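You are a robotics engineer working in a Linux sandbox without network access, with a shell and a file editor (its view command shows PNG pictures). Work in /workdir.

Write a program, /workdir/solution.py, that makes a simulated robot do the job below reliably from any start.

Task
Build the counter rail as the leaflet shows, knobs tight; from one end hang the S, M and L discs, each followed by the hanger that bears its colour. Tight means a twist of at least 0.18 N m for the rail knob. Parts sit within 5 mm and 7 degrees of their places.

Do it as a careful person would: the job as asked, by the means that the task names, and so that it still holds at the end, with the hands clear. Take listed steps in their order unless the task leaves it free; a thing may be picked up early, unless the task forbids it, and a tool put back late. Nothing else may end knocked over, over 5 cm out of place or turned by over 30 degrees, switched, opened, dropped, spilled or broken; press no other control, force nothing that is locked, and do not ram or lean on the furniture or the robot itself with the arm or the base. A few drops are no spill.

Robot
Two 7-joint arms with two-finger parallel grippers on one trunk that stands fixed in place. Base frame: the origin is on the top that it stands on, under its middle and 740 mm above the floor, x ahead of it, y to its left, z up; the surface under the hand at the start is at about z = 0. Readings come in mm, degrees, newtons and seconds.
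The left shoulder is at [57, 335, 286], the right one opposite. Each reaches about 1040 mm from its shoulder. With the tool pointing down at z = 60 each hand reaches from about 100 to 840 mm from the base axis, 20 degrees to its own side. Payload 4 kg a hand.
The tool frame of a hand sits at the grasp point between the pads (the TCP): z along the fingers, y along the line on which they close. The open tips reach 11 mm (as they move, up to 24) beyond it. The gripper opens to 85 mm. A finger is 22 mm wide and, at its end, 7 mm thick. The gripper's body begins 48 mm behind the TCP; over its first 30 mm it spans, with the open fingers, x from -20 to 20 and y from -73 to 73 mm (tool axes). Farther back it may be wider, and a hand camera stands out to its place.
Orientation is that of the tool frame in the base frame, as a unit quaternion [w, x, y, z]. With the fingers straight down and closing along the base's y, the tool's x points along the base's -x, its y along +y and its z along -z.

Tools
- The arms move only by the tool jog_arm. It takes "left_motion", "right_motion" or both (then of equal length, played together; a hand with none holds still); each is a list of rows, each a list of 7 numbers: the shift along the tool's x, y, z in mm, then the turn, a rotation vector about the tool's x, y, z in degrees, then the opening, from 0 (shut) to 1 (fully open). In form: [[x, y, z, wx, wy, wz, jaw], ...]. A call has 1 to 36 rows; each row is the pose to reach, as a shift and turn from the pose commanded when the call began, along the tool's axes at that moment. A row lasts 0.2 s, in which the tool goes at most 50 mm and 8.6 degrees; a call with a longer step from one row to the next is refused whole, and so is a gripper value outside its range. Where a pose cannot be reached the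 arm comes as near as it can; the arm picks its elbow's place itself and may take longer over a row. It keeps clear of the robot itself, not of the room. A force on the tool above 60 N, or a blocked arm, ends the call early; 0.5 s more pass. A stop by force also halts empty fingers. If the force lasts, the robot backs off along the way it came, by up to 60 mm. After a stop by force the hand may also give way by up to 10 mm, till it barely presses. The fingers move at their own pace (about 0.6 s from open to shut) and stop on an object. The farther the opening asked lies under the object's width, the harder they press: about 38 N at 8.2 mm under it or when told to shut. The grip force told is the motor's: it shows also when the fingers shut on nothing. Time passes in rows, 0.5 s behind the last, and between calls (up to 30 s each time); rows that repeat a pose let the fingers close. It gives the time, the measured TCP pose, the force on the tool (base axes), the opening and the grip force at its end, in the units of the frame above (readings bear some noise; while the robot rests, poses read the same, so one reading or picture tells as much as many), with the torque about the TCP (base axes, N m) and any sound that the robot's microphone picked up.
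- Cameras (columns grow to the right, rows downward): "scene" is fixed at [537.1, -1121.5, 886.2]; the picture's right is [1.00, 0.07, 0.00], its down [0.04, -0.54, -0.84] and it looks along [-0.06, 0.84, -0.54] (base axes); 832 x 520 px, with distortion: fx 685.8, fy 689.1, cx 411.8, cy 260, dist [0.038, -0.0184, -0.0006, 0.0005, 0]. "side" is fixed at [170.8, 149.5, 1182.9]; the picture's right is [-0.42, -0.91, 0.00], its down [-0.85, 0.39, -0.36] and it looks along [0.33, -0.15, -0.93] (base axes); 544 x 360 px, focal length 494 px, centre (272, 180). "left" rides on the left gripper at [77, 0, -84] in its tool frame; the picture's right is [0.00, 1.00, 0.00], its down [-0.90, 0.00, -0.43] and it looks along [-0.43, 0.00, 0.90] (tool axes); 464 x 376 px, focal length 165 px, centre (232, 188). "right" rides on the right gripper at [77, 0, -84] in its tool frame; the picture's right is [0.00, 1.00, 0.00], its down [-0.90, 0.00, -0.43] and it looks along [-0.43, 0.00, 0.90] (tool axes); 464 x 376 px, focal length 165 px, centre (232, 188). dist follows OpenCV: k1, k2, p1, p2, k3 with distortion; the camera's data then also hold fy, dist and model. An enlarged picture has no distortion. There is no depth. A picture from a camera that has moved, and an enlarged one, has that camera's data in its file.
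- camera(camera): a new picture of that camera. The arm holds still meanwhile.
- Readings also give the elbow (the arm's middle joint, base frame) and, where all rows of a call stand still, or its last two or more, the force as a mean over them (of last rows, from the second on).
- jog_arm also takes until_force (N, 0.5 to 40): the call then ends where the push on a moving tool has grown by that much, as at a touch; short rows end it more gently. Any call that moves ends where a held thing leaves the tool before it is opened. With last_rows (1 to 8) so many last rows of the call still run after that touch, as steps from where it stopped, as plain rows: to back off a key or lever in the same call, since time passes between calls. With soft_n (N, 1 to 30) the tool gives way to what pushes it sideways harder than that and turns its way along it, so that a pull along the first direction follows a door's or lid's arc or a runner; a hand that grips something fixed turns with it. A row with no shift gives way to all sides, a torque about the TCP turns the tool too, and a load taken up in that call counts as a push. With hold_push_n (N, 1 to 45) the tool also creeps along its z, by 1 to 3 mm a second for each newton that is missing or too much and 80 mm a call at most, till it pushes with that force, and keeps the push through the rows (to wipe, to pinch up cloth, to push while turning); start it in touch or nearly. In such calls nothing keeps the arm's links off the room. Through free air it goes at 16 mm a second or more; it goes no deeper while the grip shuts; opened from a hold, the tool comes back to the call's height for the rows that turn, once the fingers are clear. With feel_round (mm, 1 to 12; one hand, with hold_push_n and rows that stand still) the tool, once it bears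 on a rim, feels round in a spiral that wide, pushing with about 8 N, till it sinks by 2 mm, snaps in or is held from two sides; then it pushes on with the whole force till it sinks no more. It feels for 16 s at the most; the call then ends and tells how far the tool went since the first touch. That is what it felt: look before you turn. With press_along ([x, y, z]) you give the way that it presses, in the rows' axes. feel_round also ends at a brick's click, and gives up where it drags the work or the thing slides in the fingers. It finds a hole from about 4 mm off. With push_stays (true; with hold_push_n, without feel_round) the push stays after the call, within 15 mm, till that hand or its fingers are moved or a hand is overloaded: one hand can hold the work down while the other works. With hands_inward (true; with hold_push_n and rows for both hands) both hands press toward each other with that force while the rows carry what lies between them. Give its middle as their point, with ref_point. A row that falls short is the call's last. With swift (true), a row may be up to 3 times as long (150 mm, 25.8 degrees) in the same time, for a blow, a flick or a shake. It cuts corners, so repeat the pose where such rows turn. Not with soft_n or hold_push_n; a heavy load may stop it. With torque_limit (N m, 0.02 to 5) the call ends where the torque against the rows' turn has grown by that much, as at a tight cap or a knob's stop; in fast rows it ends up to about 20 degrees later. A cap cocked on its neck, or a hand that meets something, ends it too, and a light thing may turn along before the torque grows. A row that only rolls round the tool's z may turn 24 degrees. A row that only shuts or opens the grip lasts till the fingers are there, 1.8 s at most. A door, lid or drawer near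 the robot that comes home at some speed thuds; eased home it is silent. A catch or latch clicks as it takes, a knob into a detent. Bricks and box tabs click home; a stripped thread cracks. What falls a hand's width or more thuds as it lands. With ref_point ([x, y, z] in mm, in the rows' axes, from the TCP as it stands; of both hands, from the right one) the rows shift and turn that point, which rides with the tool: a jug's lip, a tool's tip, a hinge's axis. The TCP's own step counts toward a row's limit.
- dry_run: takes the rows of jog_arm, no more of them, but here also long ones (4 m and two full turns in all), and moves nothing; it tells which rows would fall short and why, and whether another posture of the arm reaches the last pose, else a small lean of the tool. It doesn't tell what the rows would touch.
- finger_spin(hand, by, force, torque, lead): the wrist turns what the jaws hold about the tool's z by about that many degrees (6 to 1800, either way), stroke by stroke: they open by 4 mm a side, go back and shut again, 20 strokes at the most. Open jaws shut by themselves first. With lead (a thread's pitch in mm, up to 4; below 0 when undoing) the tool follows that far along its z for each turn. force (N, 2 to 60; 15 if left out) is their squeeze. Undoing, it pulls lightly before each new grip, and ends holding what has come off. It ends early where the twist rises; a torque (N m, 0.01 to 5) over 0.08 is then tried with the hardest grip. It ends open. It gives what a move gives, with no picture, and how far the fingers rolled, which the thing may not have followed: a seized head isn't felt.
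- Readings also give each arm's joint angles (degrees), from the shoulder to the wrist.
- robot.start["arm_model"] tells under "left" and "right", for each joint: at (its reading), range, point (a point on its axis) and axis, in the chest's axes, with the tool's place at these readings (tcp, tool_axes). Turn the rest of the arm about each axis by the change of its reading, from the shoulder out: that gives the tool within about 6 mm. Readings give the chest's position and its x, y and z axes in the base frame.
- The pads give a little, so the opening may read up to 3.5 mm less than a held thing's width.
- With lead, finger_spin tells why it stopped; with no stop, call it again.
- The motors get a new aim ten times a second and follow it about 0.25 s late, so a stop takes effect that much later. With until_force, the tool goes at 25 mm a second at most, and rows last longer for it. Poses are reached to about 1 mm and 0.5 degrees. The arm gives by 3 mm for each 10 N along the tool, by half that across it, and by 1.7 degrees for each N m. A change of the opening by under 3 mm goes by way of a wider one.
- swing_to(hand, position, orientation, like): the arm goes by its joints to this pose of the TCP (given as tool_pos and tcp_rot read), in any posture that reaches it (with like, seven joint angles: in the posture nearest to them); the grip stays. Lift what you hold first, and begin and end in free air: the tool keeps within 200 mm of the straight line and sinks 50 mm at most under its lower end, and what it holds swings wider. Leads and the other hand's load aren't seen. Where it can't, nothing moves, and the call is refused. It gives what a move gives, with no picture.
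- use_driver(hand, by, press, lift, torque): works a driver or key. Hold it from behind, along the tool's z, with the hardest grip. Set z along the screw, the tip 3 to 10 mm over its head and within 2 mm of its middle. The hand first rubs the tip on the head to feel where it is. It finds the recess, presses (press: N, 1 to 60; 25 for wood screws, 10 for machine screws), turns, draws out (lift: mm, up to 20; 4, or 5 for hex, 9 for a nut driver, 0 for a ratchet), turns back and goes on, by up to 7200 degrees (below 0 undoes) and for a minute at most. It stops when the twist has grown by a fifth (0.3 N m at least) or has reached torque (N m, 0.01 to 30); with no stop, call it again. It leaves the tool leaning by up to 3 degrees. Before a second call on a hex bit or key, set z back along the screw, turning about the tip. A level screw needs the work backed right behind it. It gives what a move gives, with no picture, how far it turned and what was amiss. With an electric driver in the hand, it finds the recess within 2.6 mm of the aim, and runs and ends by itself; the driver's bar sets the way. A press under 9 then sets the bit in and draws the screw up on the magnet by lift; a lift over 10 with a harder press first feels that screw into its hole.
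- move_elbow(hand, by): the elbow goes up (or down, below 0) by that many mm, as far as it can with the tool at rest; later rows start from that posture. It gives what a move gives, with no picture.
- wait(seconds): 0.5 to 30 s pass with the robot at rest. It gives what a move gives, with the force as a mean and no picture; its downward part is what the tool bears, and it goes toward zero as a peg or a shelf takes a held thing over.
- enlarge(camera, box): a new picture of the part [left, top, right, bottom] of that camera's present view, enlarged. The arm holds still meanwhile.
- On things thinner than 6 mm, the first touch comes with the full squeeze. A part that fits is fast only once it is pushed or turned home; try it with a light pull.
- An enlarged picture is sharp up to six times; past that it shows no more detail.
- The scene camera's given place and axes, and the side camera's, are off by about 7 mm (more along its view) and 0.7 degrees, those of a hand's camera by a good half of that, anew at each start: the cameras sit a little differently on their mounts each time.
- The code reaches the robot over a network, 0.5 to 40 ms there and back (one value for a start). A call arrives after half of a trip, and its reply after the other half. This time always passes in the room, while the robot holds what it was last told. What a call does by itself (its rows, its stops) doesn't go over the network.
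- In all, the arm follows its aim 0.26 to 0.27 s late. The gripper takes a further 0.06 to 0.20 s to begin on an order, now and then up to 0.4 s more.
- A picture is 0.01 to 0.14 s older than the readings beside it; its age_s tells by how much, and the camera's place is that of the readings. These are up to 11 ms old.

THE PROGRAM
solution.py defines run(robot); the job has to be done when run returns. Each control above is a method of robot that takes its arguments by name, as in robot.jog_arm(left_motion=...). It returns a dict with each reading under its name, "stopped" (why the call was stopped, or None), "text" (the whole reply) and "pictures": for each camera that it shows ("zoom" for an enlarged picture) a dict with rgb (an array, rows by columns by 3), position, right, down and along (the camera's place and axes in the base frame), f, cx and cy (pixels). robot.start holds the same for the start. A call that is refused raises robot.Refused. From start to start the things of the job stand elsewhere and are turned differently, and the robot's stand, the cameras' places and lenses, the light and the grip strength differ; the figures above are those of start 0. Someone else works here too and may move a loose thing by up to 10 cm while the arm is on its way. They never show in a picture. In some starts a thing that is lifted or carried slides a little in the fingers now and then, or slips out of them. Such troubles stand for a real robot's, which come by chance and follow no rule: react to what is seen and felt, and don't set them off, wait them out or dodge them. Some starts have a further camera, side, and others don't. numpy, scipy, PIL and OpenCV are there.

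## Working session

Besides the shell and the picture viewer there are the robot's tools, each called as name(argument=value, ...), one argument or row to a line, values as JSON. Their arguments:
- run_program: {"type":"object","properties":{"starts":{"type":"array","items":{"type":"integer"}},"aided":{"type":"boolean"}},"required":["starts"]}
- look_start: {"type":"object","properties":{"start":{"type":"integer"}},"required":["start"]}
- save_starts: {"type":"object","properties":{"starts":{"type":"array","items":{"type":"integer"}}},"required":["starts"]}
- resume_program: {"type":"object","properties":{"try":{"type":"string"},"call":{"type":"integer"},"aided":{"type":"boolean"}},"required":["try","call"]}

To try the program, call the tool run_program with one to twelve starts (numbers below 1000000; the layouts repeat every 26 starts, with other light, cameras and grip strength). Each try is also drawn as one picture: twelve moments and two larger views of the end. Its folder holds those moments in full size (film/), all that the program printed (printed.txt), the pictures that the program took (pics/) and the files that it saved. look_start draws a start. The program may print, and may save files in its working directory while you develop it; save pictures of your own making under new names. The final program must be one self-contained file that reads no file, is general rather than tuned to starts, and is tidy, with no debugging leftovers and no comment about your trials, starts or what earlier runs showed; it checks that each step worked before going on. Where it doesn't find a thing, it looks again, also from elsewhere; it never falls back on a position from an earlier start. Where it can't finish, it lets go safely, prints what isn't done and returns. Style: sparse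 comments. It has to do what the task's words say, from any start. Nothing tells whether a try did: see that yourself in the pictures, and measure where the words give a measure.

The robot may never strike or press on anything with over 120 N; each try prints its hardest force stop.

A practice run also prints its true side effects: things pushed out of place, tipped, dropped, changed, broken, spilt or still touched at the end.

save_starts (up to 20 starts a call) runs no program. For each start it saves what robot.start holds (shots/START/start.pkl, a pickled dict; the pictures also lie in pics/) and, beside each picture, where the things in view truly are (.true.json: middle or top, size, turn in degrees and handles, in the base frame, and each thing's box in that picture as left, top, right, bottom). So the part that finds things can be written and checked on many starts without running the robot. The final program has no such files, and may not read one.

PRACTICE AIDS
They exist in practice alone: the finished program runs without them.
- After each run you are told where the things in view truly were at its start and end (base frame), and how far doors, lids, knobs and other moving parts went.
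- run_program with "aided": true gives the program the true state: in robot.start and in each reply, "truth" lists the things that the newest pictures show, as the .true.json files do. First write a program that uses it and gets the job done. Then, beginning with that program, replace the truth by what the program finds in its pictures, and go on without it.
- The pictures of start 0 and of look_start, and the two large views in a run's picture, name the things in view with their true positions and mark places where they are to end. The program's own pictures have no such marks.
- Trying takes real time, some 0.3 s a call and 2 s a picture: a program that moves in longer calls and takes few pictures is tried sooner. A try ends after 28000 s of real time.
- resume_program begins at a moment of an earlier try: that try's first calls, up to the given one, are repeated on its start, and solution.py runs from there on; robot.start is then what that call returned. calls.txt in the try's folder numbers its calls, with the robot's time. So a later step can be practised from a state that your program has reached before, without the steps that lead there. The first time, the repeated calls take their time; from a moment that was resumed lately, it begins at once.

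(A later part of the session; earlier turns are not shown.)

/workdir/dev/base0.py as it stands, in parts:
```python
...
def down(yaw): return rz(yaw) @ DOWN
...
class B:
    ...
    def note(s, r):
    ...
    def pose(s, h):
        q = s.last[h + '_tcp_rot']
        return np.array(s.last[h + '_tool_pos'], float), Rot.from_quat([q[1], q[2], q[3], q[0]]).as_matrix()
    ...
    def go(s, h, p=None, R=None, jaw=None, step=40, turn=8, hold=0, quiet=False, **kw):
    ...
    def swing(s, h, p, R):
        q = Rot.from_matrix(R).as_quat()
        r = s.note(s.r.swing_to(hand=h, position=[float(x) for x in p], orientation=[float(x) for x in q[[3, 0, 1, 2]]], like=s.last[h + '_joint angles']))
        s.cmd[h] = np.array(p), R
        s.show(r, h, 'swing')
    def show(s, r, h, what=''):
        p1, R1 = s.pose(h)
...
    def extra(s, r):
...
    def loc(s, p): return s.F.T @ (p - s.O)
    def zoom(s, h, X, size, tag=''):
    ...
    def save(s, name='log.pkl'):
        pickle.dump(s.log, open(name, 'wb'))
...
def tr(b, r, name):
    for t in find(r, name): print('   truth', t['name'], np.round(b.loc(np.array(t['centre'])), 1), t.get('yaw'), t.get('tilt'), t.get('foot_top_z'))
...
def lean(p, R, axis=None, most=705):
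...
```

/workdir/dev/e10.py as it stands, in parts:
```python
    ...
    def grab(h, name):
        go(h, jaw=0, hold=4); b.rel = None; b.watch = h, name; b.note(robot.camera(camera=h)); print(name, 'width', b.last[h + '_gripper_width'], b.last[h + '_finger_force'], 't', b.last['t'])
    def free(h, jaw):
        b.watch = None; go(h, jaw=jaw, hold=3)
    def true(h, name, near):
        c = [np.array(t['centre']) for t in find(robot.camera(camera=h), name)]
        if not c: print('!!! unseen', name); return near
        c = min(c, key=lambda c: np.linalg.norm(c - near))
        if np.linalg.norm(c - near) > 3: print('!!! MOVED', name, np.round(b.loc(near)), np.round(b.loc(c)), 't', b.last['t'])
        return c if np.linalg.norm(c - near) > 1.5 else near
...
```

```bash
cd /workdir; cat runs/015_start0/printed.txt | sed 's/(left hand): the force.*//; s/(right hand): the force.*//' | tr -s ' ' | cut -c1-330 | head -60
```

```text
upright width 15.9 37.7 t 18.0
go l [-190. 0. 180.] err [-0.4 -0.9 8.8] [ 0.24 -0.27 -0.13] F [0.5 0.9 0.1] w 15.9 38.2 T [ 0.01 -0.02 -0.01] t 29.9 stopped in row 14 
upright width 16.2 38.2 t 42.6
go l [190. -0. 180.] err [ 0.7 -1.4 8.6] [ 0.06 0.15 -0.13] F [-1.4 0.4 0.1] w 16.2 37.5 T [-0.03 0.06 0.01] t 51.7 stopped in row 14 
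notched bar width 8.0 37.7 t 63.7
go l [ 0. 0. 214.] err [ 0.3 -0.8 4.7] [ 0.04 0.11 -0.08] F [-0.1 0.5 -2.6] w 8.0 38.0 T [-0.01 -0.01 -0.03] t 74.5 stopped in row 20 
lean 9
lean 9
knob width 0.0 30.5 t 87.4
!!! SHIFT knob t 88.3 [-12.1 8.6 78. ] yaw 45.0 tilt 0 at [ 280. -125. 25.] w 0.0 
!!! SHIFT knob t 89.5 [ 11.7 -109. 9.9] yaw 45.0 tilt 0 at [ 280. -125. 25.] w 0.0 
!!! SHIFT knob t 90.7 [ 9.5 -7. -74.1] yaw 45.0 tilt 0 at [ 280. -125. 25.] w 0.0 
!!! SHIFT knob t 92.6 [ 0.5 -1.7 -8.6] yaw 45.0 tilt 0 at [ 280. -125. 25.] w 0.0 
go l [ 168.7 -112.8 36.8] err [-25.1 15. 1.4] [-0.01 0.08 11.65] F [0.4 0.3 0.1] w 0.0 30.5 T [0.01 0.05 0.02] t 92.6 
!!! MOVED knob [ 170. -115. 25.] [ 280. -125. 25.] t 95.9
knob width 0.2 27.6 t 100.5
!!! SHIFT knob t 103.2 [ 10.2 -108.2 252.9] yaw 45.0 tilt 0 at [ 280. -125. 25.] w 0.2 
!!! SHIFT knob t 108.0 [-324.9 520.6 -3.2] yaw 45.0 tilt 0 at [ 280. -125. 25.] w 0.2 
!!! SHIFT knob t 110.1 [102.4 87.4 2.6] yaw 45.0 tilt 0 at [ 280. -125. 25.] w 0.2 
off [-170.33419488 483.59616529 266.56151442]
!!! SHIFT knob t 111.3 [-32.7 93. 43.4] yaw 45.0 tilt 0 at [ 280. -125. 25.] w 0.2 left hand out of reach, approached as far as the arm can: row 3 (row 3: the arm would meet the other arm; short by 13.0 mm and 0.0 degrees)
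!!! SHIFT knob t 114.0 [ -0. 0.6 -16.2] yaw 45.0 tilt 0 at [ 280. -125. 25.] w 0.2 
go l [-673.6 170.3 494.6] err [ 346.1 -215.8 -177.8] [ 0.09 -0.21 11.9 ] F [1.1 0.2 0. ] w 0.2 27.4 T [ 0. 0.01 -0.01] t 114.0 
knob centre z 50.23848557812397
Traceback (most recent call last):
 File "solution.py", line 200, in run
 r = b.note(robot.jog_arm(left_motion=rows, hold_push_n=4, ref_point=[float(x) for x in b.rel], torque_limit=0.15))
 ~~~~~~~~~~~~~^^^^^^^^^^^^^^^^^^^^^^^^^^^^^^^^^^^^^^^^^^^^^^^^^^^^^^^^^^^^^^^^^^^^^^^^^^^^^^^^^^^^^^^^^
Refused: row 1 steps farther than a row can; nothing moved
```

```bash
cd /workdir && ls && ls dev runs && cat dev/base0.py
```

```text
dev
pics
runs
shots
solution.py
start0
survey.py
dev:
a1.py
base0.py
e1.py
e10.py
e2.py
e3.py
e4.py
e5.py
e6.py
e7.py
e8.py
e9.py
mont.py
r2.py
rect.py
vis0.py

runs:
002_start0
004_start25
005_start0
006_start0
007_start0
008_start0
009_start0
010_start0
011_start0
012_start0
013_start0
014_start0
015_start0
import time, pickle
import numpy as np, cv2
from scipy.spatial.transform import Rotation as Rot

CAM_P = np.array([77.0, 0, -84.0])
_a = np.radians(25.5)
CAM_R = np.array([[0, 1, 0], [-np.cos(_a), 0, -np.sin(_a)], [-np.sin(_a), 0, np.cos(_a)]]).T
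def rz(d): return Rot.from_euler('z', d, degrees=True).as_matrix()
def rx(d): return Rot.from_euler('x', d, degrees=True).as_matrix()
def ry(d): return Rot.from_euler('y', d, degrees=True).as_matrix()
DOWN = np.diag([-1.0, 1, -1])
def down(yaw): return rz(yaw) @ DOWN
def unit(v): v = np.asarray(v, float); return v / np.linalg.norm(v)
np.set_printoptions(suppress=True, linewidth=200)
def yaw_of(R):
    M = R @ DOWN
    return np.degrees(np.arctan2(M[1, 0] - M[0, 1], M[0, 0] + M[1, 1]))
class B:
    def __init__(s, robot):
        s.r = robot; s.last = robot.start; s.jaw = {'left': 1.0, 'right': 1.0}; s.log = []
        s.F = np.eye(3); s.O = np.zeros(3)
        s.note(robot.start); s.cmd = {h: s.pose(h) for h in ('left', 'right')}
    def note(s, r):
        if 'left_tool_pos' in r: s.last = r
        if getattr(s, 'watch', None):
            h, name = s.watch; p, R = s.pose(h)
            c = [t for t in r.get('truth', []) if name in t['name']]
            if c:
                t = min(c, key=lambda t: np.linalg.norm(np.array(t['centre']) - p))
                rel = R.T @ (np.array(t['centre']) - p)
                if s.rel is None: s.rel = rel
                elif np.linalg.norm(rel - s.rel) > 1.8:
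                    print('!!! SHIFT', name, 't', r['t'], np.round(rel - s.rel, 1), 'yaw', t.get('yaw'), 'tilt', t.get('tilt'), 'at', np.round(s.loc(np.array(t['centre']))), 'w', r[h + '_gripper_width'], s.extra(r)); s.rel = rel
        return r
    def pose(s, h):
        q = s.last[h + '_tcp_rot']
        return np.array(s.last[h + '_tool_pos'], float), Rot.from_quat([q[1], q[2], q[3], q[0]]).as_matrix()
    def path(s, h, p, R, step, turn):
        p0, R0 = s.cmd[h]
        base = np.array([60.0, 330.0 if h == 'left' else -330.0])
        az = lambda q: np.degrees(np.arctan2(q[1] - base[1], q[0] - base[0]))
        y0, y1 = yaw_of(R0), yaw_of(R)
        dy = (y1 - y0 + 180) % 360 - 180
        j7 = s.last[h + '_joint angles'][6] * (-1 if h == 'left' else 1)
        dy = min((dy, dy - 360, dy + 360), key=lambda d: abs(d) + 100 * max(0, abs(j7 + d - az(p) + az(p0)) - 176))
        T0, T1 = rz(-y0) @ R0, rz(-y1) @ R
        w = Rot.from_matrix(T1 @ T0.T).as_rotvec(degrees=True)
        n = int(max(1, np.ceil(np.linalg.norm(p - p0) / step), np.ceil((np.linalg.norm(w) + abs(dy)) / turn)))
        return [(p0 + (p - p0) * k / n, rz(y0 + dy * k / n) @ Rot.from_rotvec(w * k / n, degrees=True).as_matrix() @ T0) for k in range(1, n + 1)]
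    def go(s, h, p=None, R=None, jaw=None, step=40, turn=8, hold=0, quiet=False, **kw):
        p0, R0 = s.cmd[h]
        p = p0 if p is None else np.asarray(p, float); R = R0 if R is None else R
        if jaw is not None: s.jaw[h] = jaw
        path = s.path(h, p, R, step, turn)
        path += [path[-1]] * hold
        m = 36 if turn * 36 < 170 or np.linalg.norm(Rot.from_matrix(R0.T @ R).as_rotvec(degrees=True)) < 20 else int(170 // turn)
        t = time.time()
        while path:
            rows = [[*map(float, R0.T @ (q - p0)), *map(float, Rot.from_matrix(R0.T @ Q).as_rotvec(degrees=True)), s.jaw[h]] for q, Q in path[:m]]
            r = s.note(s.r.jog_arm(**{h + '_motion': rows}, **kw))
            a = p0
            p0, R0 = path[:m][-1]; path = path[m:]
            s.cmd[h] = p0, R0
            if r['stopped'] or 'hold_push_n' in kw:
                q = s.pose(h)[0]; d = p0 - a
                s.cmd[h] = (a + d * ((q - a) @ d) / (d @ d) if d @ d > 1 and 'hold_push_n' not in kw else q), R0
                break
        p1, R1 = s.pose(h)
        if not quiet: print('go', h[0], np.round(s.loc(p), 1), 'err', np.round(s.F.T @ (p1 - p), 1), np.round(s.F.T @ Rot.from_matrix(R1 @ R.T).as_rotvec(degrees=True), 2), 'F', np.round(s.F.T @ r[h + '_force'], 1), 'w', r[h+'_gripper_width'], r[h+'_finger_force'], 'T', np.round(s.F.T @ r[h + '_torque'], 2), 't', r['t'], s.extra(r)[:260])
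        return r
    def fine(s, h, p, R, tip=(0, 0, 0), tol=0.25, n=4, quiet=True):
        tip = np.array(tip, float)
        for k in range(n):
            p1, R1 = s.pose(h)
            e = np.linalg.norm(p1 + R1 @ tip - p - R @ tip); a = np.linalg.norm(Rot.from_matrix(R1 @ R.T).as_rotvec(degrees=True))
            if e < tol and a < 0.17: break
            s.go(h, p, R, hold=2, quiet=quiet)
        p1, R1 = s.pose(h)
        print('  fine', k, np.round(s.F.T @ (p1 + R1 @ tip - p - R @ tip), 2), np.round(Rot.from_matrix(R1 @ R.T).as_rotvec(degrees=True), 2))
    def swing(s, h, p, R):
        q = Rot.from_matrix(R).as_quat()
        r = s.note(s.r.swing_to(hand=h, position=[float(x) for x in p], orientation=[float(x) for x in q[[3, 0, 1, 2]]], like=s.last[h + '_joint angles']))
        s.cmd[h] = np.array(p), R
        s.show(r, h, 'swing')
    def show(s, r, h, what=''):
        p1, R1 = s.pose(h)
        print(what, 'at', np.round(s.loc(p1), 1), 'F', np.round(s.F.T @ r[h + '_force'], 1), 'T', np.round(s.F.T @ r[h + '_torque'], 2), 'w', r[h+'_gripper_width'], r[h+'_finger_force'], 't', r['t'], s.extra(r)[:400])
    def extra(s, r):
        return ' | '.join(l for l in r['text'].split('\n') if not l.startswith(('left_', 'right_', 'chest', 't:')) and 'joints allow' not in l)
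    def loc(s, p): return s.F.T @ (p - s.O)
    def zoom(s, h, X, size, tag=''):
        p, R = s.pose(h)
        c = (R @ CAM_R).T @ (np.asarray(X) - p - R @ CAM_P)
        u, v = 232 + 165.3 * c[0] / c[2], 188 + 165.3 * c[1] / c[2]
        w = max(165.3 * size / c[2] / 2, 464 / 12); hh = w * 376 / 464
        u = np.clip(u, w, 464 - w); v = np.clip(v, hh, 376 - hh)
        r = s.r.enlarge(camera=h, box=[float(u - w), float(v - hh), float(u + w), float(v + hh)])
        z = r['pictures']['zoom']
        s.log.append(dict(tag=tag, hand=h, p=p, R=R, pic=z, truth=r.get('truth')))
        return z
    def shot(s, h, tag=''):
        p, R = s.pose(h)
        r = s.r.camera(camera=h)
        s.log.append(dict(tag=tag, hand=h, p=p, R=R, pic=r['pictures'][h], truth=r.get('truth')))
    def save(s, name='log.pkl'):
        pickle.dump(s.log, open(name, 'wb'))
def find(r, name):
    return [t for t in r['truth'] if name in t['name']]

def tr(b, r, name):
    for t in find(r, name): print('   truth', t['name'], np.round(b.loc(np.array(t['centre'])), 1), t.get('yaw'), t.get('tilt'), t.get('foot_top_z'))
def setup(robot):
    b = B(robot)
    f = find(robot.start, 'notched bar')[0]['centre']
    O = np.array([487.83, 35.07, 0]) if f[0] > 560 else np.array([452.6, -0.2, 0]); Y = 45; F = rz(Y)
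    b.O, b.F = O, F
    return b, (lambda x, y, z: O + F @ np.array([x, y, z], float)), Y
def lean(p, R, axis=None, most=705):
    S = np.array([60, 330, 286.])
    ax = unit(np.cross([0, 0, 1.], S - p)) if axis is None else axis
    for a in range(0, 45):
        Q = Rot.from_rotvec(ax * a, degrees=True).as_matrix() @ R
        if np.linalg.norm(p - 309.5 * Q[:, 2] - S) < most: break
    print('lean', a)
    return Q
```

```bash
cd /workdir && cat dev/e10.py && cat dev/vis0.py && cat dev/mont.py
```

```text
def run(robot):
    b, W, Y = setup(robot)
    L, Rr = 'left', 'right'
    start = {}
    def go(*a, **k): return b.go(*a, quiet='until_force' not in k and 'hold_push_n' not in k, **k)
    def grab(h, name):
        go(h, jaw=0, hold=4); b.rel = None; b.watch = h, name; b.note(robot.camera(camera=h)); print(name, 'width', b.last[h + '_gripper_width'], b.last[h + '_finger_force'], 't', b.last['t'])
    def free(h, jaw):
        b.watch = None; go(h, jaw=jaw, hold=3)
    def true(h, name, near):
        c = [np.array(t['centre']) for t in find(robot.camera(camera=h), name)]
        if not c: print('!!! unseen', name); return near
        c = min(c, key=lambda c: np.linalg.norm(c - near))
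        if np.linalg.norm(c - near) > 3: print('!!! MOVED', name, np.round(b.loc(near)), np.round(b.loc(c)), 't', b.last['t'])
        return c if np.linalg.norm(c - near) > 1.5 else near
    R = down(Y + 90)
    go(Rr, W(-250, -300, 350), R)
    h = L
    for ux, sx in ((280, -190), (370, 190)):
        go(h, W(ux, 80, 290), R, jaw=0.5)
        c = true(h, 'upright', W(ux, 80, 117))
        go(h, c + [0, 0, 68], R, step=20, hold=2)
        grab(h, 'upright')
        go(h, c + [0, 0, 108], R, step=8)
        go(h, c + [0, 0, 173], R)
        go(h, W(sx, 0, 290), R)
        go(h, W(sx, 0, 221), R, hold=2)
        go(h, W(sx, 0, 180), R, step=3, until_force=12)
        free(h, 0.45)
        go(h, W(sx, 0, 290), R, step=20)
    R = down(Y + 180)
    go(h, W(0, -130, 290), R, jaw=0.4)
    go(h, W(0, -130, 100), R, hold=1)
    c = true(h, 'notched bar', W(0, -130, 29))
    go(h, c + [0, 0, 13], R, step=15, hold=2)
    grab(h, 'notched bar')
    go(h, c + [0, 0, 40], R, step=8)
    go(h, W(0, -130, 270), R)
    go(h, W(0, 0, 270), R)
    go(h, W(0, 0, 254), R, hold=3)
    go(h, W(0, 0, 214), R, step=2, until_force=4)
    free(h, 0.3)
    go(h, W(0, 0, 300), R, step=20)
    R = down(Y + 90)
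    for kx, sx in ((280, -190), (370, 190)):
        go(h, W(170, -125, 290), R, jaw=0.55)
        Q = lean(W(kx, -125, 100), R)
        go(h, W(kx, -125, 130), Q, hold=1)
        c = true(h, 'knob', W(kx, -125, 25))
        Q = lean(c + [0, 0, 75], R)
        go(h, c - 70 * Q[:, 2], Q, hold=1)
        c = true(h, 'knob', c)
        go(h, c - 16 * Q[:, 2], Q, step=15, hold=2)
        grab(h, 'knob')
        go(h, c - 16 * Q[:, 2] + [0, 0, 80], Q)
        c = W(170, -115, 25)
        go(h, c - 16 * Q[:, 2] + [0, 0, 80], Q)
        go(h, c - 16 * Q[:, 2] + [0, 0, 5], Q, hold=1)
        go(h, c - 16 * Q[:, 2] + [0, 0, -4], Q, step=1.5, until_force=3)
        free(h, 0.55)
        go(h, c + [0, 0, 60], R, step=15, hold=1)
        c = true(h, 'knob', c)
        go(h, c + [0, 0, 14], R, step=15, hold=2)
        grab(h, 'knob')
        go(h, W(170, -115, 290), R)
        S = down(Y + (270 if sx < 0 else 270))
        go(h, W(sx, 0, 290), S, hold=2)
        b.zoom(h, W(sx, 0, 276), 50, 'knobheld')
        off = S @ b.rel; print('off', b.rel)
        go(h, W(sx, 0, 244) - off, S, hold=2)
        go(h, W(sx, 0, 228) - off, S, step=1.5, until_force=4)
        print('knob centre z', b.pose(h)[0][2] + off[2])
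        p, _ = b.cmd[h]
        rows = [[0, 0, 0, 0, 0, 10.0 * k, 0] for k in range(1, 28)]
        r = b.note(robot.jog_arm(left_motion=rows, hold_push_n=4, ref_point=[float(x) for x in b.rel], torque_limit=0.15))
        b.show(r, h, 'turned'); b.cmd[h] = b.pose(h)
        r = go(h, b.cmd[h][0] + [0, 0, 4], step=0.7, until_force=5)
        if not r['stopped']: print('!!! NOT CAUGHT')
        go(h, b.cmd[h][0] - [0, 0, 1])
        b.watch = None
        for k in range(5):
            r = b.note(robot.finger_spin(hand=h, by=1800, lead=1.0, force=20, torque=0.28))
            b.show(r, h, 'spin')
            if r['stopped'] or len(b.extra(r)) > 50: break
        tr(b, robot.camera(camera=h), 'knob')
        b.cmd[h] = b.pose(h); b.jaw[h] = 0.5
        go(h, W(sx, 0, 300), step=15)
        go(h, W(sx, 0, 300), R)
        b.swing(h, W(sx, 0, 300), R)
    for dx, nx, col in ((385, -125, 'yellow'), (275, -25, 'green'), (330, 75, 'red')):
        go(h, W(280, 60, 320), R, jaw=0.25)
        Q = lean(W(dx, -20, 130), R, b.F @ [-1, 0, 0])
        go(h, W(dx, 0, 160), Q, hold=1)
        c = true(h, col, W(dx, -20, 48))
        g = c - 33 * Q[:, 2]
        go(h, g + [0, 0, 45], Q, hold=1)
        go(h, g, Q, step=15, hold=2)
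        grab(h, col)
        go(h, g + [0, 0, 50], Q, step=10)
        go(h, W(290, 70, 200), Q)
        go(h, W(280, 70, 340), Q)
        g = g - c
        go(h, W(nx, 0, 300) + g, Q)
        go(h, W(nx, 0, 258) + g, Q, hold=2)
        go(h, W(nx, 0, 196) + g, Q, step=3, until_force=4)
        free(h, 0.2)
        go(h, W(nx, 0, 300) + g, Q, step=15)
    go(h, W(300, 200, 350), R)
    h = Rr
    R = down(Y + 270)
    for hx, nx, name in ((-335, -75, 'small'), (-390, 25, 'medium'), (-280, 125, 'large')):
        go(h, W(hx, 1, 350), R, jaw=0.25)
        go(h, W(hx, 1, 220), R, hold=1)
        c = true(h, name, W(hx, -20, 86))
        g = c + b.F @ [0, 21, 74.5]
        go(h, g, R, step=15, hold=2)
        grab(h, name)
        go(h, g + [0, 0, 70], R, step=10)
        go(h, g + [0, 0, 280], R)
        def hook(y, z, a, **k):
            T = b.F @ rx(a)
            return go(h, W(nx, y, z) + T @ [0, 21, 22], T @ b.F.T @ R, **k)
        hook(68, 440, 40)
        hook(68, 373, 40); hook(44, 323, 40, step=20); hook(17.5, 276, 35, step=15, hold=1)
        hook(3.8, 246, 30, step=4, until_force=4); hook(-1, 223.8, 25, step=3, until_force=4); hook(0, 209, 12, step=3, turn=2, until_force=4); hook(0, 205, 0, turn=2, until_force=4)
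        hook(0, 186, 0, step=1.5, until_force=3)
        free(h, 0.17)
        go(h, b.cmd[h][0] + b.F @ [0, 10, 40], step=10)
        go(h, W(nx, 30, 350), R)
    go(h, W(-250, -300, 350), R)
    b.note(robot.wait(seconds=3))
    for t in robot.camera(camera=h)['truth']: print('   end', t['name'], np.round(b.loc(np.array(t['centre'])), 1), t.get('yaw'), t.get('tilt'))
    b.save()
import pickle, numpy as np, cv2, sys
from scipy.spatial.transform import Rotation as Rot
from scipy.optimize import least_squares
from scipy.ndimage import map_coordinates, gaussian_filter
np.set_printoptions(suppress=True, linewidth=200, precision=3)
def rz(d): return Rot.from_euler('z', d, degrees=True).as_matrix()
def rv(w): return Rot.from_rotvec(w, degrees=True).as_matrix()
CAM_P = np.array([77.0, 0, -84.0])
_a = np.radians(25.5)
CAM_R = np.array([[0, 1, 0], [-np.cos(_a), 0, -np.sin(_a)], [-np.sin(_a), 0, np.cos(_a)]]).T
def ortho(M):
    u,_,v=np.linalg.svd(M); return u@v
class V:
    def __init__(s,e):
        z=e['pic']; s.e=e; s.rgb=z['rgb']; s.C0=np.array(z['position'],float); s.R0=ortho(np.array([z['right'],z['down'],z['along']]).T)
        s.f,s.cx,s.cy=z['f'],z['cx'],z['cy']; s.set(np.zeros(6))
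    def set(s,m): s.C=s.C0+s.R0@m[:3]; s.R=s.R0@rv(m[3:])
    def proj(s,X):
        c=(X-s.C)@s.R; return np.stack([s.cx+s.f*c[...,0]/c[...,2], s.cy+s.f*c[...,1]/c[...,2]],-1)
    def ray(s,uv):
        uv=np.asarray(uv,float); return np.stack([(uv[...,0]-s.cx)/s.f,(uv[...,1]-s.cy)/s.f,np.ones(uv.shape[:-1])],-1)@s.R.T
    def plane(s,uv,p,n):
        d=s.ray(uv); t=((p-s.C)@n)/(d@n); return s.C+d*t[...,None]
def square(h,n=8):
    t=(np.arange(n)+.5)/n*1.6-.8; P=[];T=[]
    for k in range(4):
        R=rz(90*k); P.append(np.stack([np.full(n,h),t*h,0*t],1)@R.T); T.append(np.tile(R[:,1],(n,1)))
    return np.vstack(P),np.vstack(T)
def samp(im,uv): return map_coordinates(im,[uv[...,1]-.5,uv[...,0]-.5],order=1,mode='nearest')
def socket(v,c,F,ho=14.2,hi=9.2):
    g=gaussian_filter(v.rgb.min(2).astype(float),1.0)
    Po,To=square(ho); Pi,Ti=square(hi)
    P=np.vstack([Po,Pi])@F.T+c; N=np.cross(np.vstack([To,-Ti]),[0,0,1.])@F.T; T=np.vstack([To,Ti])@F.T
    uv=v.proj(P); t=v.proj(P+T)-uv; n=np.stack([t[:,1],-t[:,0]],1); n/=np.linalg.norm(n,axis=1)[:,None]
    n*=np.sign(((v.proj(P+N)-uv)*n).sum(1))[:,None]
    if (uv<0).any() or (uv>[464,376]).any(): return None
    d=np.mgrid[-60:61:2,-60:61:2].reshape(2,-1).T
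    q=uv[None]+d[:,None]; sc=np.clip(samp(g,q-2*n)-samp(g,q+2*n),-40,40).mean(1)
    uv=uv+d[sc.argmax()]
    if sc.max()<30: return None
    o=np.arange(-5,5.01,.25); pr=samp(g,uv[:,None]+o[None,:,None]*n[:,None]); gr=-np.gradient(pr,axis=1)
    w=np.clip(gr-.5*gr.max(1,keepdims=True),0,None); off=(w*o).sum(1)/w.sum(1)
    return uv+off[:,None]*n,n,sc.max()
def calib(L,c0,yaw,mode='cam',verbose=True):
    F=rz(yaw); obs=[]
    for e in L:
        if not e['tag'].startswith('sock'): continue
        v=V(e); sg=1 if e['tag']=='sockP' else -1
        if mode=='tool': v.C0=e['p']+v.R0@CAM_R.T@CAM_P; v.set(np.zeros(6))
        o=socket(v,c0+F@[190*sg,0,0],F)
        if o is not None and v.f>900: obs.append((v,sg,o))
    def res(x,split=False):
        out=[]; F=rz(x[15])
        for v,sg,(uv,n,_) in obs:
            v.set(x[:6] if v.e['hand']=='left' else x[6:12])
            P=np.vstack([square(x[16])[0],square(x[17])[0]])@F.T+x[12:15]+F@[x[18]*sg,0,0]
            out.append(((v.proj(P)-uv)*n).sum(1))
        return out if split else np.concatenate(out+[x[:12]*0.01])
    x0=np.r_[np.zeros(12),c0,yaw,14.2,9.2,190]
    r=least_squares(res,x0,loss='soft_l1')
    x=r.x
    if verbose:
        print(mode,'L',x[:6],'R',x[6:12],'foot',x[12:])
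        print(' '.join(f"{v.e['hand'][0]}{sg}:{np.sqrt((q**2).mean()):.2f}" for (v,sg,o),q in zip(obs,res(x,True))))
    return x
if __name__=='__main__':
    L=pickle.load(open('runs/007_start0/log.pkl','rb'))
    for m in ['cam','tool']: calib(L,np.array([488,35,41.]),45,m)
import sys, pickle, numpy as np, cv2
def montage(ims, cols, path, scale=1.0):
    h=max(i.shape[0] for i in ims); w=max(i.shape[1] for i in ims)
    rows=(len(ims)+cols-1)//cols
    M=np.zeros((rows*h,cols*w,3),np.uint8)
    for k,i in enumerate(ims): M[k//cols*h:k//cols*h+i.shape[0],k%cols*w:k%cols*w+i.shape[1]]=i
    if scale!=1: M=cv2.resize(M,None,fx=scale,fy=scale,interpolation=cv2.INTER_AREA if scale<1 else cv2.INTER_CUBIC)
    cv2.imwrite(path,M[:,:,::-1])
def label(im,t):
    im=np.ascontiguousarray(im).copy(); cv2.putText(im,t,(3,14),0,0.5,(0,0,0),3); cv2.putText(im,t,(3,14),0,0.5,(255,255,0),1); return im
if __name__=='__main__':
    L=pickle.load(open(sys.argv[1],'rb'))
    idx=eval(sys.argv[2]) if len(sys.argv)>2 else range(len(L))
    cols=int(sys.argv[3]) if len(sys.argv)>3 else 4
    sc=float(sys.argv[4]) if len(sys.argv)>4 else 1
    montage([label(L[i]['pic']['rgb'],f"{i} {L[i]['tag']}") for i in idx],cols,'pics/m.png',sc)
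```

View /workdir/start0/pics/000_scene.png

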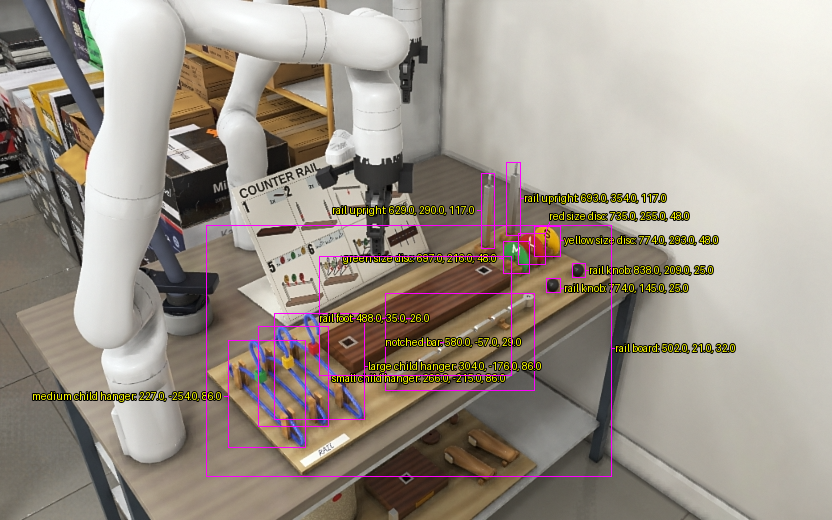

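View /workdir/start0/pics/000_right.png

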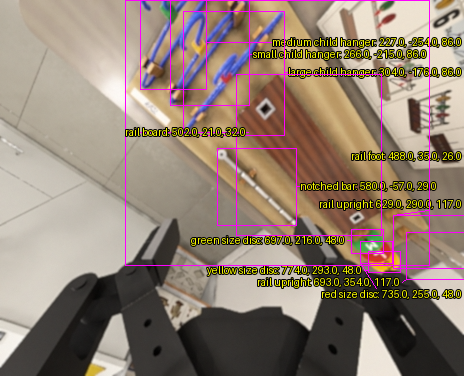

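```bash
cd /workdir && ls pics | head -80; cat runs/015_start0/printed.txt | cut -c1-300 | head -60; cat start0/pics/000_right.json; ls shots/3 shots/3/pics; cat shots/3/pics/*scene*.true.json | head -c 4000
```

```text
m.png
m0.png
m1.png
upright width 15.9 37.7 t 18.0
go l [-190.    0.  180.] err [-0.4 -0.9  8.8] [ 0.24 -0.27 -0.13] F [0.5 0.9 0.1] w 15.9 38.2 T [ 0.01 -0.02 -0.01] t 29.9 stopped in row 14 (left hand): the force on the tool changed by as much as was asked; the commanded pose now lies on the row's line, as far along as the tool got
upright width 16.2 38.2 t 42.6
go l [190.  -0. 180.] err [ 0.7 -1.4  8.6] [ 0.06  0.15 -0.13] F [-1.4  0.4  0.1] w 16.2 37.5 T [-0.03  0.06  0.01] t 51.7 stopped in row 14 (left hand): the force on the tool changed by as much as was asked; the commanded pose now lies on the row's line, as far along as the tool got
notched bar width 8.0 37.7 t 63.7
go l [  0.   0. 214.] err [ 0.3 -0.8  4.7] [ 0.04  0.11 -0.08] F [-0.1  0.5 -2.6] w 8.0 38.0 T [-0.01 -0.01 -0.03] t 74.5 stopped in row 20 (left hand): the force on the tool changed by as much as was asked; the commanded pose now lies on the row's line, as far along as the tool got
lean 9
lean 9
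knob width 0.0 30.5 t 87.4
!!! SHIFT knob t 88.3 [-12.1   8.6  78. ] yaw 45.0 tilt 0 at [ 280. -125.   25.] w 0.0 
!!! SHIFT knob t 89.5 [  11.7 -109.     9.9] yaw 45.0 tilt 0 at [ 280. -125.   25.] w 0.0 
!!! SHIFT knob t 90.7 [  9.5  -7.  -74.1] yaw 45.0 tilt 0 at [ 280. -125.   25.] w 0.0 
!!! SHIFT knob t 92.6 [ 0.5 -1.7 -8.6] yaw 45.0 tilt 0 at [ 280. -125.   25.] w 0.0 
go l [ 168.7 -112.8   36.8] err [-25.1  15.    1.4] [-0.01  0.08 11.65] F [0.4 0.3 0.1] w 0.0 30.5 T [0.01 0.05 0.02] t 92.6 
!!! MOVED knob [ 170. -115.   25.] [ 280. -125.   25.] t 95.9
knob width 0.2 27.6 t 100.5
!!! SHIFT knob t 103.2 [  10.2 -108.2  252.9] yaw 45.0 tilt 0 at [ 280. -125.   25.] w 0.2 
!!! SHIFT knob t 108.0 [-324.9  520.6   -3.2] yaw 45.0 tilt 0 at [ 280. -125.   25.] w 0.2 
!!! SHIFT knob t 110.1 [102.4  87.4   2.6] yaw 45.0 tilt 0 at [ 280. -125.   25.] w 0.2 
off [-170.33419488  483.59616529  266.56151442]
!!! SHIFT knob t 111.3 [-32.7  93.   43.4] yaw 45.0 tilt 0 at [ 280. -125.   25.] w 0.2 left hand out of reach, approached as far as the arm can: row 3 (row 3: the arm would meet the other arm; short by 13.0 mm and 0.0 degrees)
!!! SHIFT knob t 114.0 [ -0.    0.6 -16.2] yaw 45.0 tilt 0 at [ 280. -125.   25.] w 0.2 
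go l [-673.6  170.3  494.6] err [ 346.1 -215.8 -177.8] [ 0.09 -0.21 11.9 ] F [1.1 0.2 0. ] w 0.2 27.4 T [ 0.    0.01 -0.01] t 114.0 
knob centre z 50.23848557812397
Traceback (most recent call last):
  File "solution.py", line 200, in run
    r = b.note(robot.jog_arm(left_motion=rows, hold_push_n=4, ref_point=[float(x) for x in b.rel], torque_limit=0.15))
               ~~~~~~~~~~~~~^^^^^^^^^^^^^^^^^^^^^^^^^^^^^^^^^^^^^^^^^^^^^^^^^^^^^^^^^^^^^^^^^^^^^^^^^^^^^^^^^^^^^^^^^
Refused: row 1 steps farther than a row can; nothing moved
{"position": [352.6, -165.6, 406.9], "right": [0.0, 1.0, -0.0011], "down": [0.9029, 0.0005, 0.4298], "along": [0.4298, -0.001, -0.9029], "f": 165.3, "cx": 232.0, "cy": 188.0, "age_s": 0.088}shots/3:
pics
start.pkl

shots/3/pics:
000_left.json
000_left.png
000_left.true.json
000_right.json
000_right.png
000_right.true.json
000_scene.json
000_scene.png
000_scene.true.json
000_side.json
000_side.png
000_side.true.json
{"time_s": 0.0, "things": [{"name": "rail upright", "centre": [594.0, 254.0, 117.0], "size": [16.0, 16.0, 211.0], "yaw": 45.0, "tilt": 0, "foot_top_z": [11.0, 222.0], "box": [504, 266, 528, 333]}, {"name": "rail upright", "centre": [658.0, 318.0, 117.0], "size": [16.0, 16.0, 211.0], "yaw": 45.0, "tilt": 0, "foot_top_z": [11.0, 222.0], "box": [544, 294, 575, 361]}, {"name": "notched bar", "centre": [544.0, -92.0, 29.0], "size": [402.0, 22.0, 20.0], "yaw": 45.0, "tilt": 0, "foot_top_z": [19.0, 39.0], "box": [259, 262, 408, 385]}, {"name": "yellow size disc", "centre": [739.0, 258.0, 48.0], "size": [4.0, 76.0, 75.0], "yaw": 45.0, "tilt": 0, "foot_top_z": [11.0, 86.0], "box": [515, 375, 541, 414]}, {"name": "small child hanger", "centre": [230.0, -251.0, 86.0], "size": [16.0, 222.0, 153.0], "yaw": 45.0, "tilt": 0, "foot_top_z": [10.0, 163.0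], "box": [223, 162, 298, 239]}, {"name": "green size disc", "centre": [661.0, 180.0, 48.0], "size": [4.0, 76.0, 75.0], "yaw": 45.0, "tilt": 0, "foot_top_z": [11.0, 86.0], "box": [463, 340, 491, 376]}, {"name": "medium child hanger", "centre": [191.0, -290.0, 86.0], "size": [16.0, 252.0, 153.0], "yaw": 45.0, "tilt": 0, "foot_top_z": [10.0, 163.0], "box": [201, 151, 287, 231]}, {"name": "red size disc", "centre": [700.0, 219.0, 48.0], "size": [4.0, 76.0, 75.0], "yaw": 45.0, "tilt": 0, "foot_top_z": [11.0, 86.0], "box": [489, 357, 516, 394]}, {"name": "large child hanger", "centre": [269.0, -212.0, 86.0], "size": [16.0, 282.0, 153.0], "yaw": 45.0, "tilt": 0, "foot_top_z": [10.0, 163.0], "box": [227, 173, 324, 259]}, {"name": "rail knob", "centre": [739.0, 109.0, 25.0], "size": [28.0, 28.0, 28.0], "yaw": 45.0, "tilt": 0, "foot_top_z": [11.0, 39.0], "box": [434, 398, 450, 415]}, {"name": "rail knob", "centre": [803.0, 173.0, 25.0], "size": [28.0, 28.0, 28.0], "yaw": 45.0, "tilt": 0, "foot_top_z": [11.0, 39.0], "box": [476, 430, 493, 448]}, {"name": "rail foot", "centre": [453.0, 0.0, 26.0], "size": [440.0, 110.0, 30.0], "yaw": 45.0, "tilt": 0, "foot_top_z": [11.0, 41.0], "box": [282, 211, 477, 363]}, {"name": "rail board", "centre": [467.0, -14.0, 32.0], "size": [840.0, 320.0, 63.0], "yaw": 45.0, "tilt": 0, "foot_top_z": [0.0, 63.0], "box": [182, 163, 588, 490]}]}
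```

```bash
cd /workdir && python3 - <<'E'
import re
s=open('dev/base0.py').read()
s=s.replace("""            if r['stopped'] or 'hold_push_n' in kw:
""","""            if 'out of reach' in r['text']:
                print('!!! SHORT', np.round(s.loc(p)), s.extra(r)[:200]); s.cmd[h] = s.pose(h); break
            if r['stopped'] or 'hold_push_n' in kw:
""")
s=s.replace("    print('lean', a)\n","")
open('dev/base0.py','w').write(s)
s=open('dev/e10.py').read()
a=s.index("    R = down(Y + 90)\n    for kx")
b=s.index("    for dx, nx, col")
new='''    R = down(Y + 90)
    az = lambda p: np.degrees(np.arctan2(p[1] - 330, p[0] - 60))
    for kx, sx in ((280, -190), (370, 190)):
        K = down(az(W(kx, -125, 0)) + 180)
        go(h, W(170, -50, 290), K, jaw=0.55)
        Q = lean(W(kx, -125, 130), K)
        go(h, W(kx, -125, 200), lean(W(kx, -125, 200), K))
        go(h, W(kx, -125, 130), Q, hold=1)
        c = true(h, 'knob', W(kx, -125, 25))
        Q = lean(c + [0, 0, 75], K)
        go(h, c - 70 * Q[:, 2], Q, hold=1)
        c = true(h, 'knob', c)
        go(h, c - 15 * Q[:, 2], Q, step=15, hold=2)
        grab(h, 'knob')
        go(h, c - 15 * Q[:, 2] + [0, 0, 60], Q)
        c = W(170, -115, 25)
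        go(h, c - 15 * Q[:, 2] + [0, 0, 60], Q)
        go(h, c - 15 * Q[:, 2] + [0, 0, 5], Q, hold=1)
        go(h, c - 15 * Q[:, 2] + [0, 0, -4], Q, step=1.5, until_force=3)
        free(h, 0.55)
        go(h, c + [0, 0, 60], K, step=15, hold=1)
        c = true(h, 'knob', c)
        go(h, c + [0, 0, 14], K, step=15, hold=2)
        grab(h, 'knob')
        go(h, W(170, -110, 180), K)
        go(h, W(170, -50, 290), K)
        S = down(az(W(sx, 0, 0)) - 25)
        go(h, W(sx, 0, 290), S, hold=2)
        b.zoom(h, W(sx, 0, 276), 50, 'knobheld')
        off = S @ b.rel; print('off', b.rel)
        if np.linalg.norm(b.rel) > 25: print('!!! LOST'); b.save(); return
        go(h, W(sx, 0, 244) - off, S, hold=2)
        b.zoom(h, W(sx, 0, 230), 60, 'knobabove')
        go(h, W(sx, 0, 228) - off, S, step=1.5, until_force=4)
        print('knob centre z', b.pose(h)[0][2] + off[2], [l for l in b.last['text'].split('\\n') if 'left joints allow' in l])
        rows = [[0, 0, 0, 0, 0, 10.0 * k, 0] for k in range(1, 18)]
        for _ in range(2):
            r = b.note(robot.jog_arm(left_motion=rows[:17 if _ == 0 else 13], hold_push_n=4, ref_point=[float(x) for x in b.rel], torque_limit=0.15))
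            b.show(r, h, 'turned'); b.cmd[h] = b.pose(h)
        r = go(h, b.cmd[h][0] + [0, 0, 4], step=0.7, until_force=5)
        if not r['stopped']: print('!!! NOT CAUGHT')
        go(h, b.cmd[h][0] - [0, 0, 1])
        b.watch = None
        for k in range(5):
            r = b.note(robot.finger_spin(hand=h, by=1800, lead=1.0, force=20, torque=0.28))
            b.show(r, h, 'spin')
            if r['stopped'] or 'twist' in r['text']: break
        tr(b, robot.camera(camera=h), 'knob')
        b.cmd[h] = b.pose(h); b.jaw[h] = 0.5
        go(h, W(sx, 0, 300), step=15)
        go(h, W(sx, 0, 300), R)
        b.swing(h, W(sx, 0, 300), R)
'''
open('dev/e11.py','w').write(s[:a]+new+s[b:])
E
cat dev/base0.py dev/e11.py > solution.py
```

```text
(no output)
```

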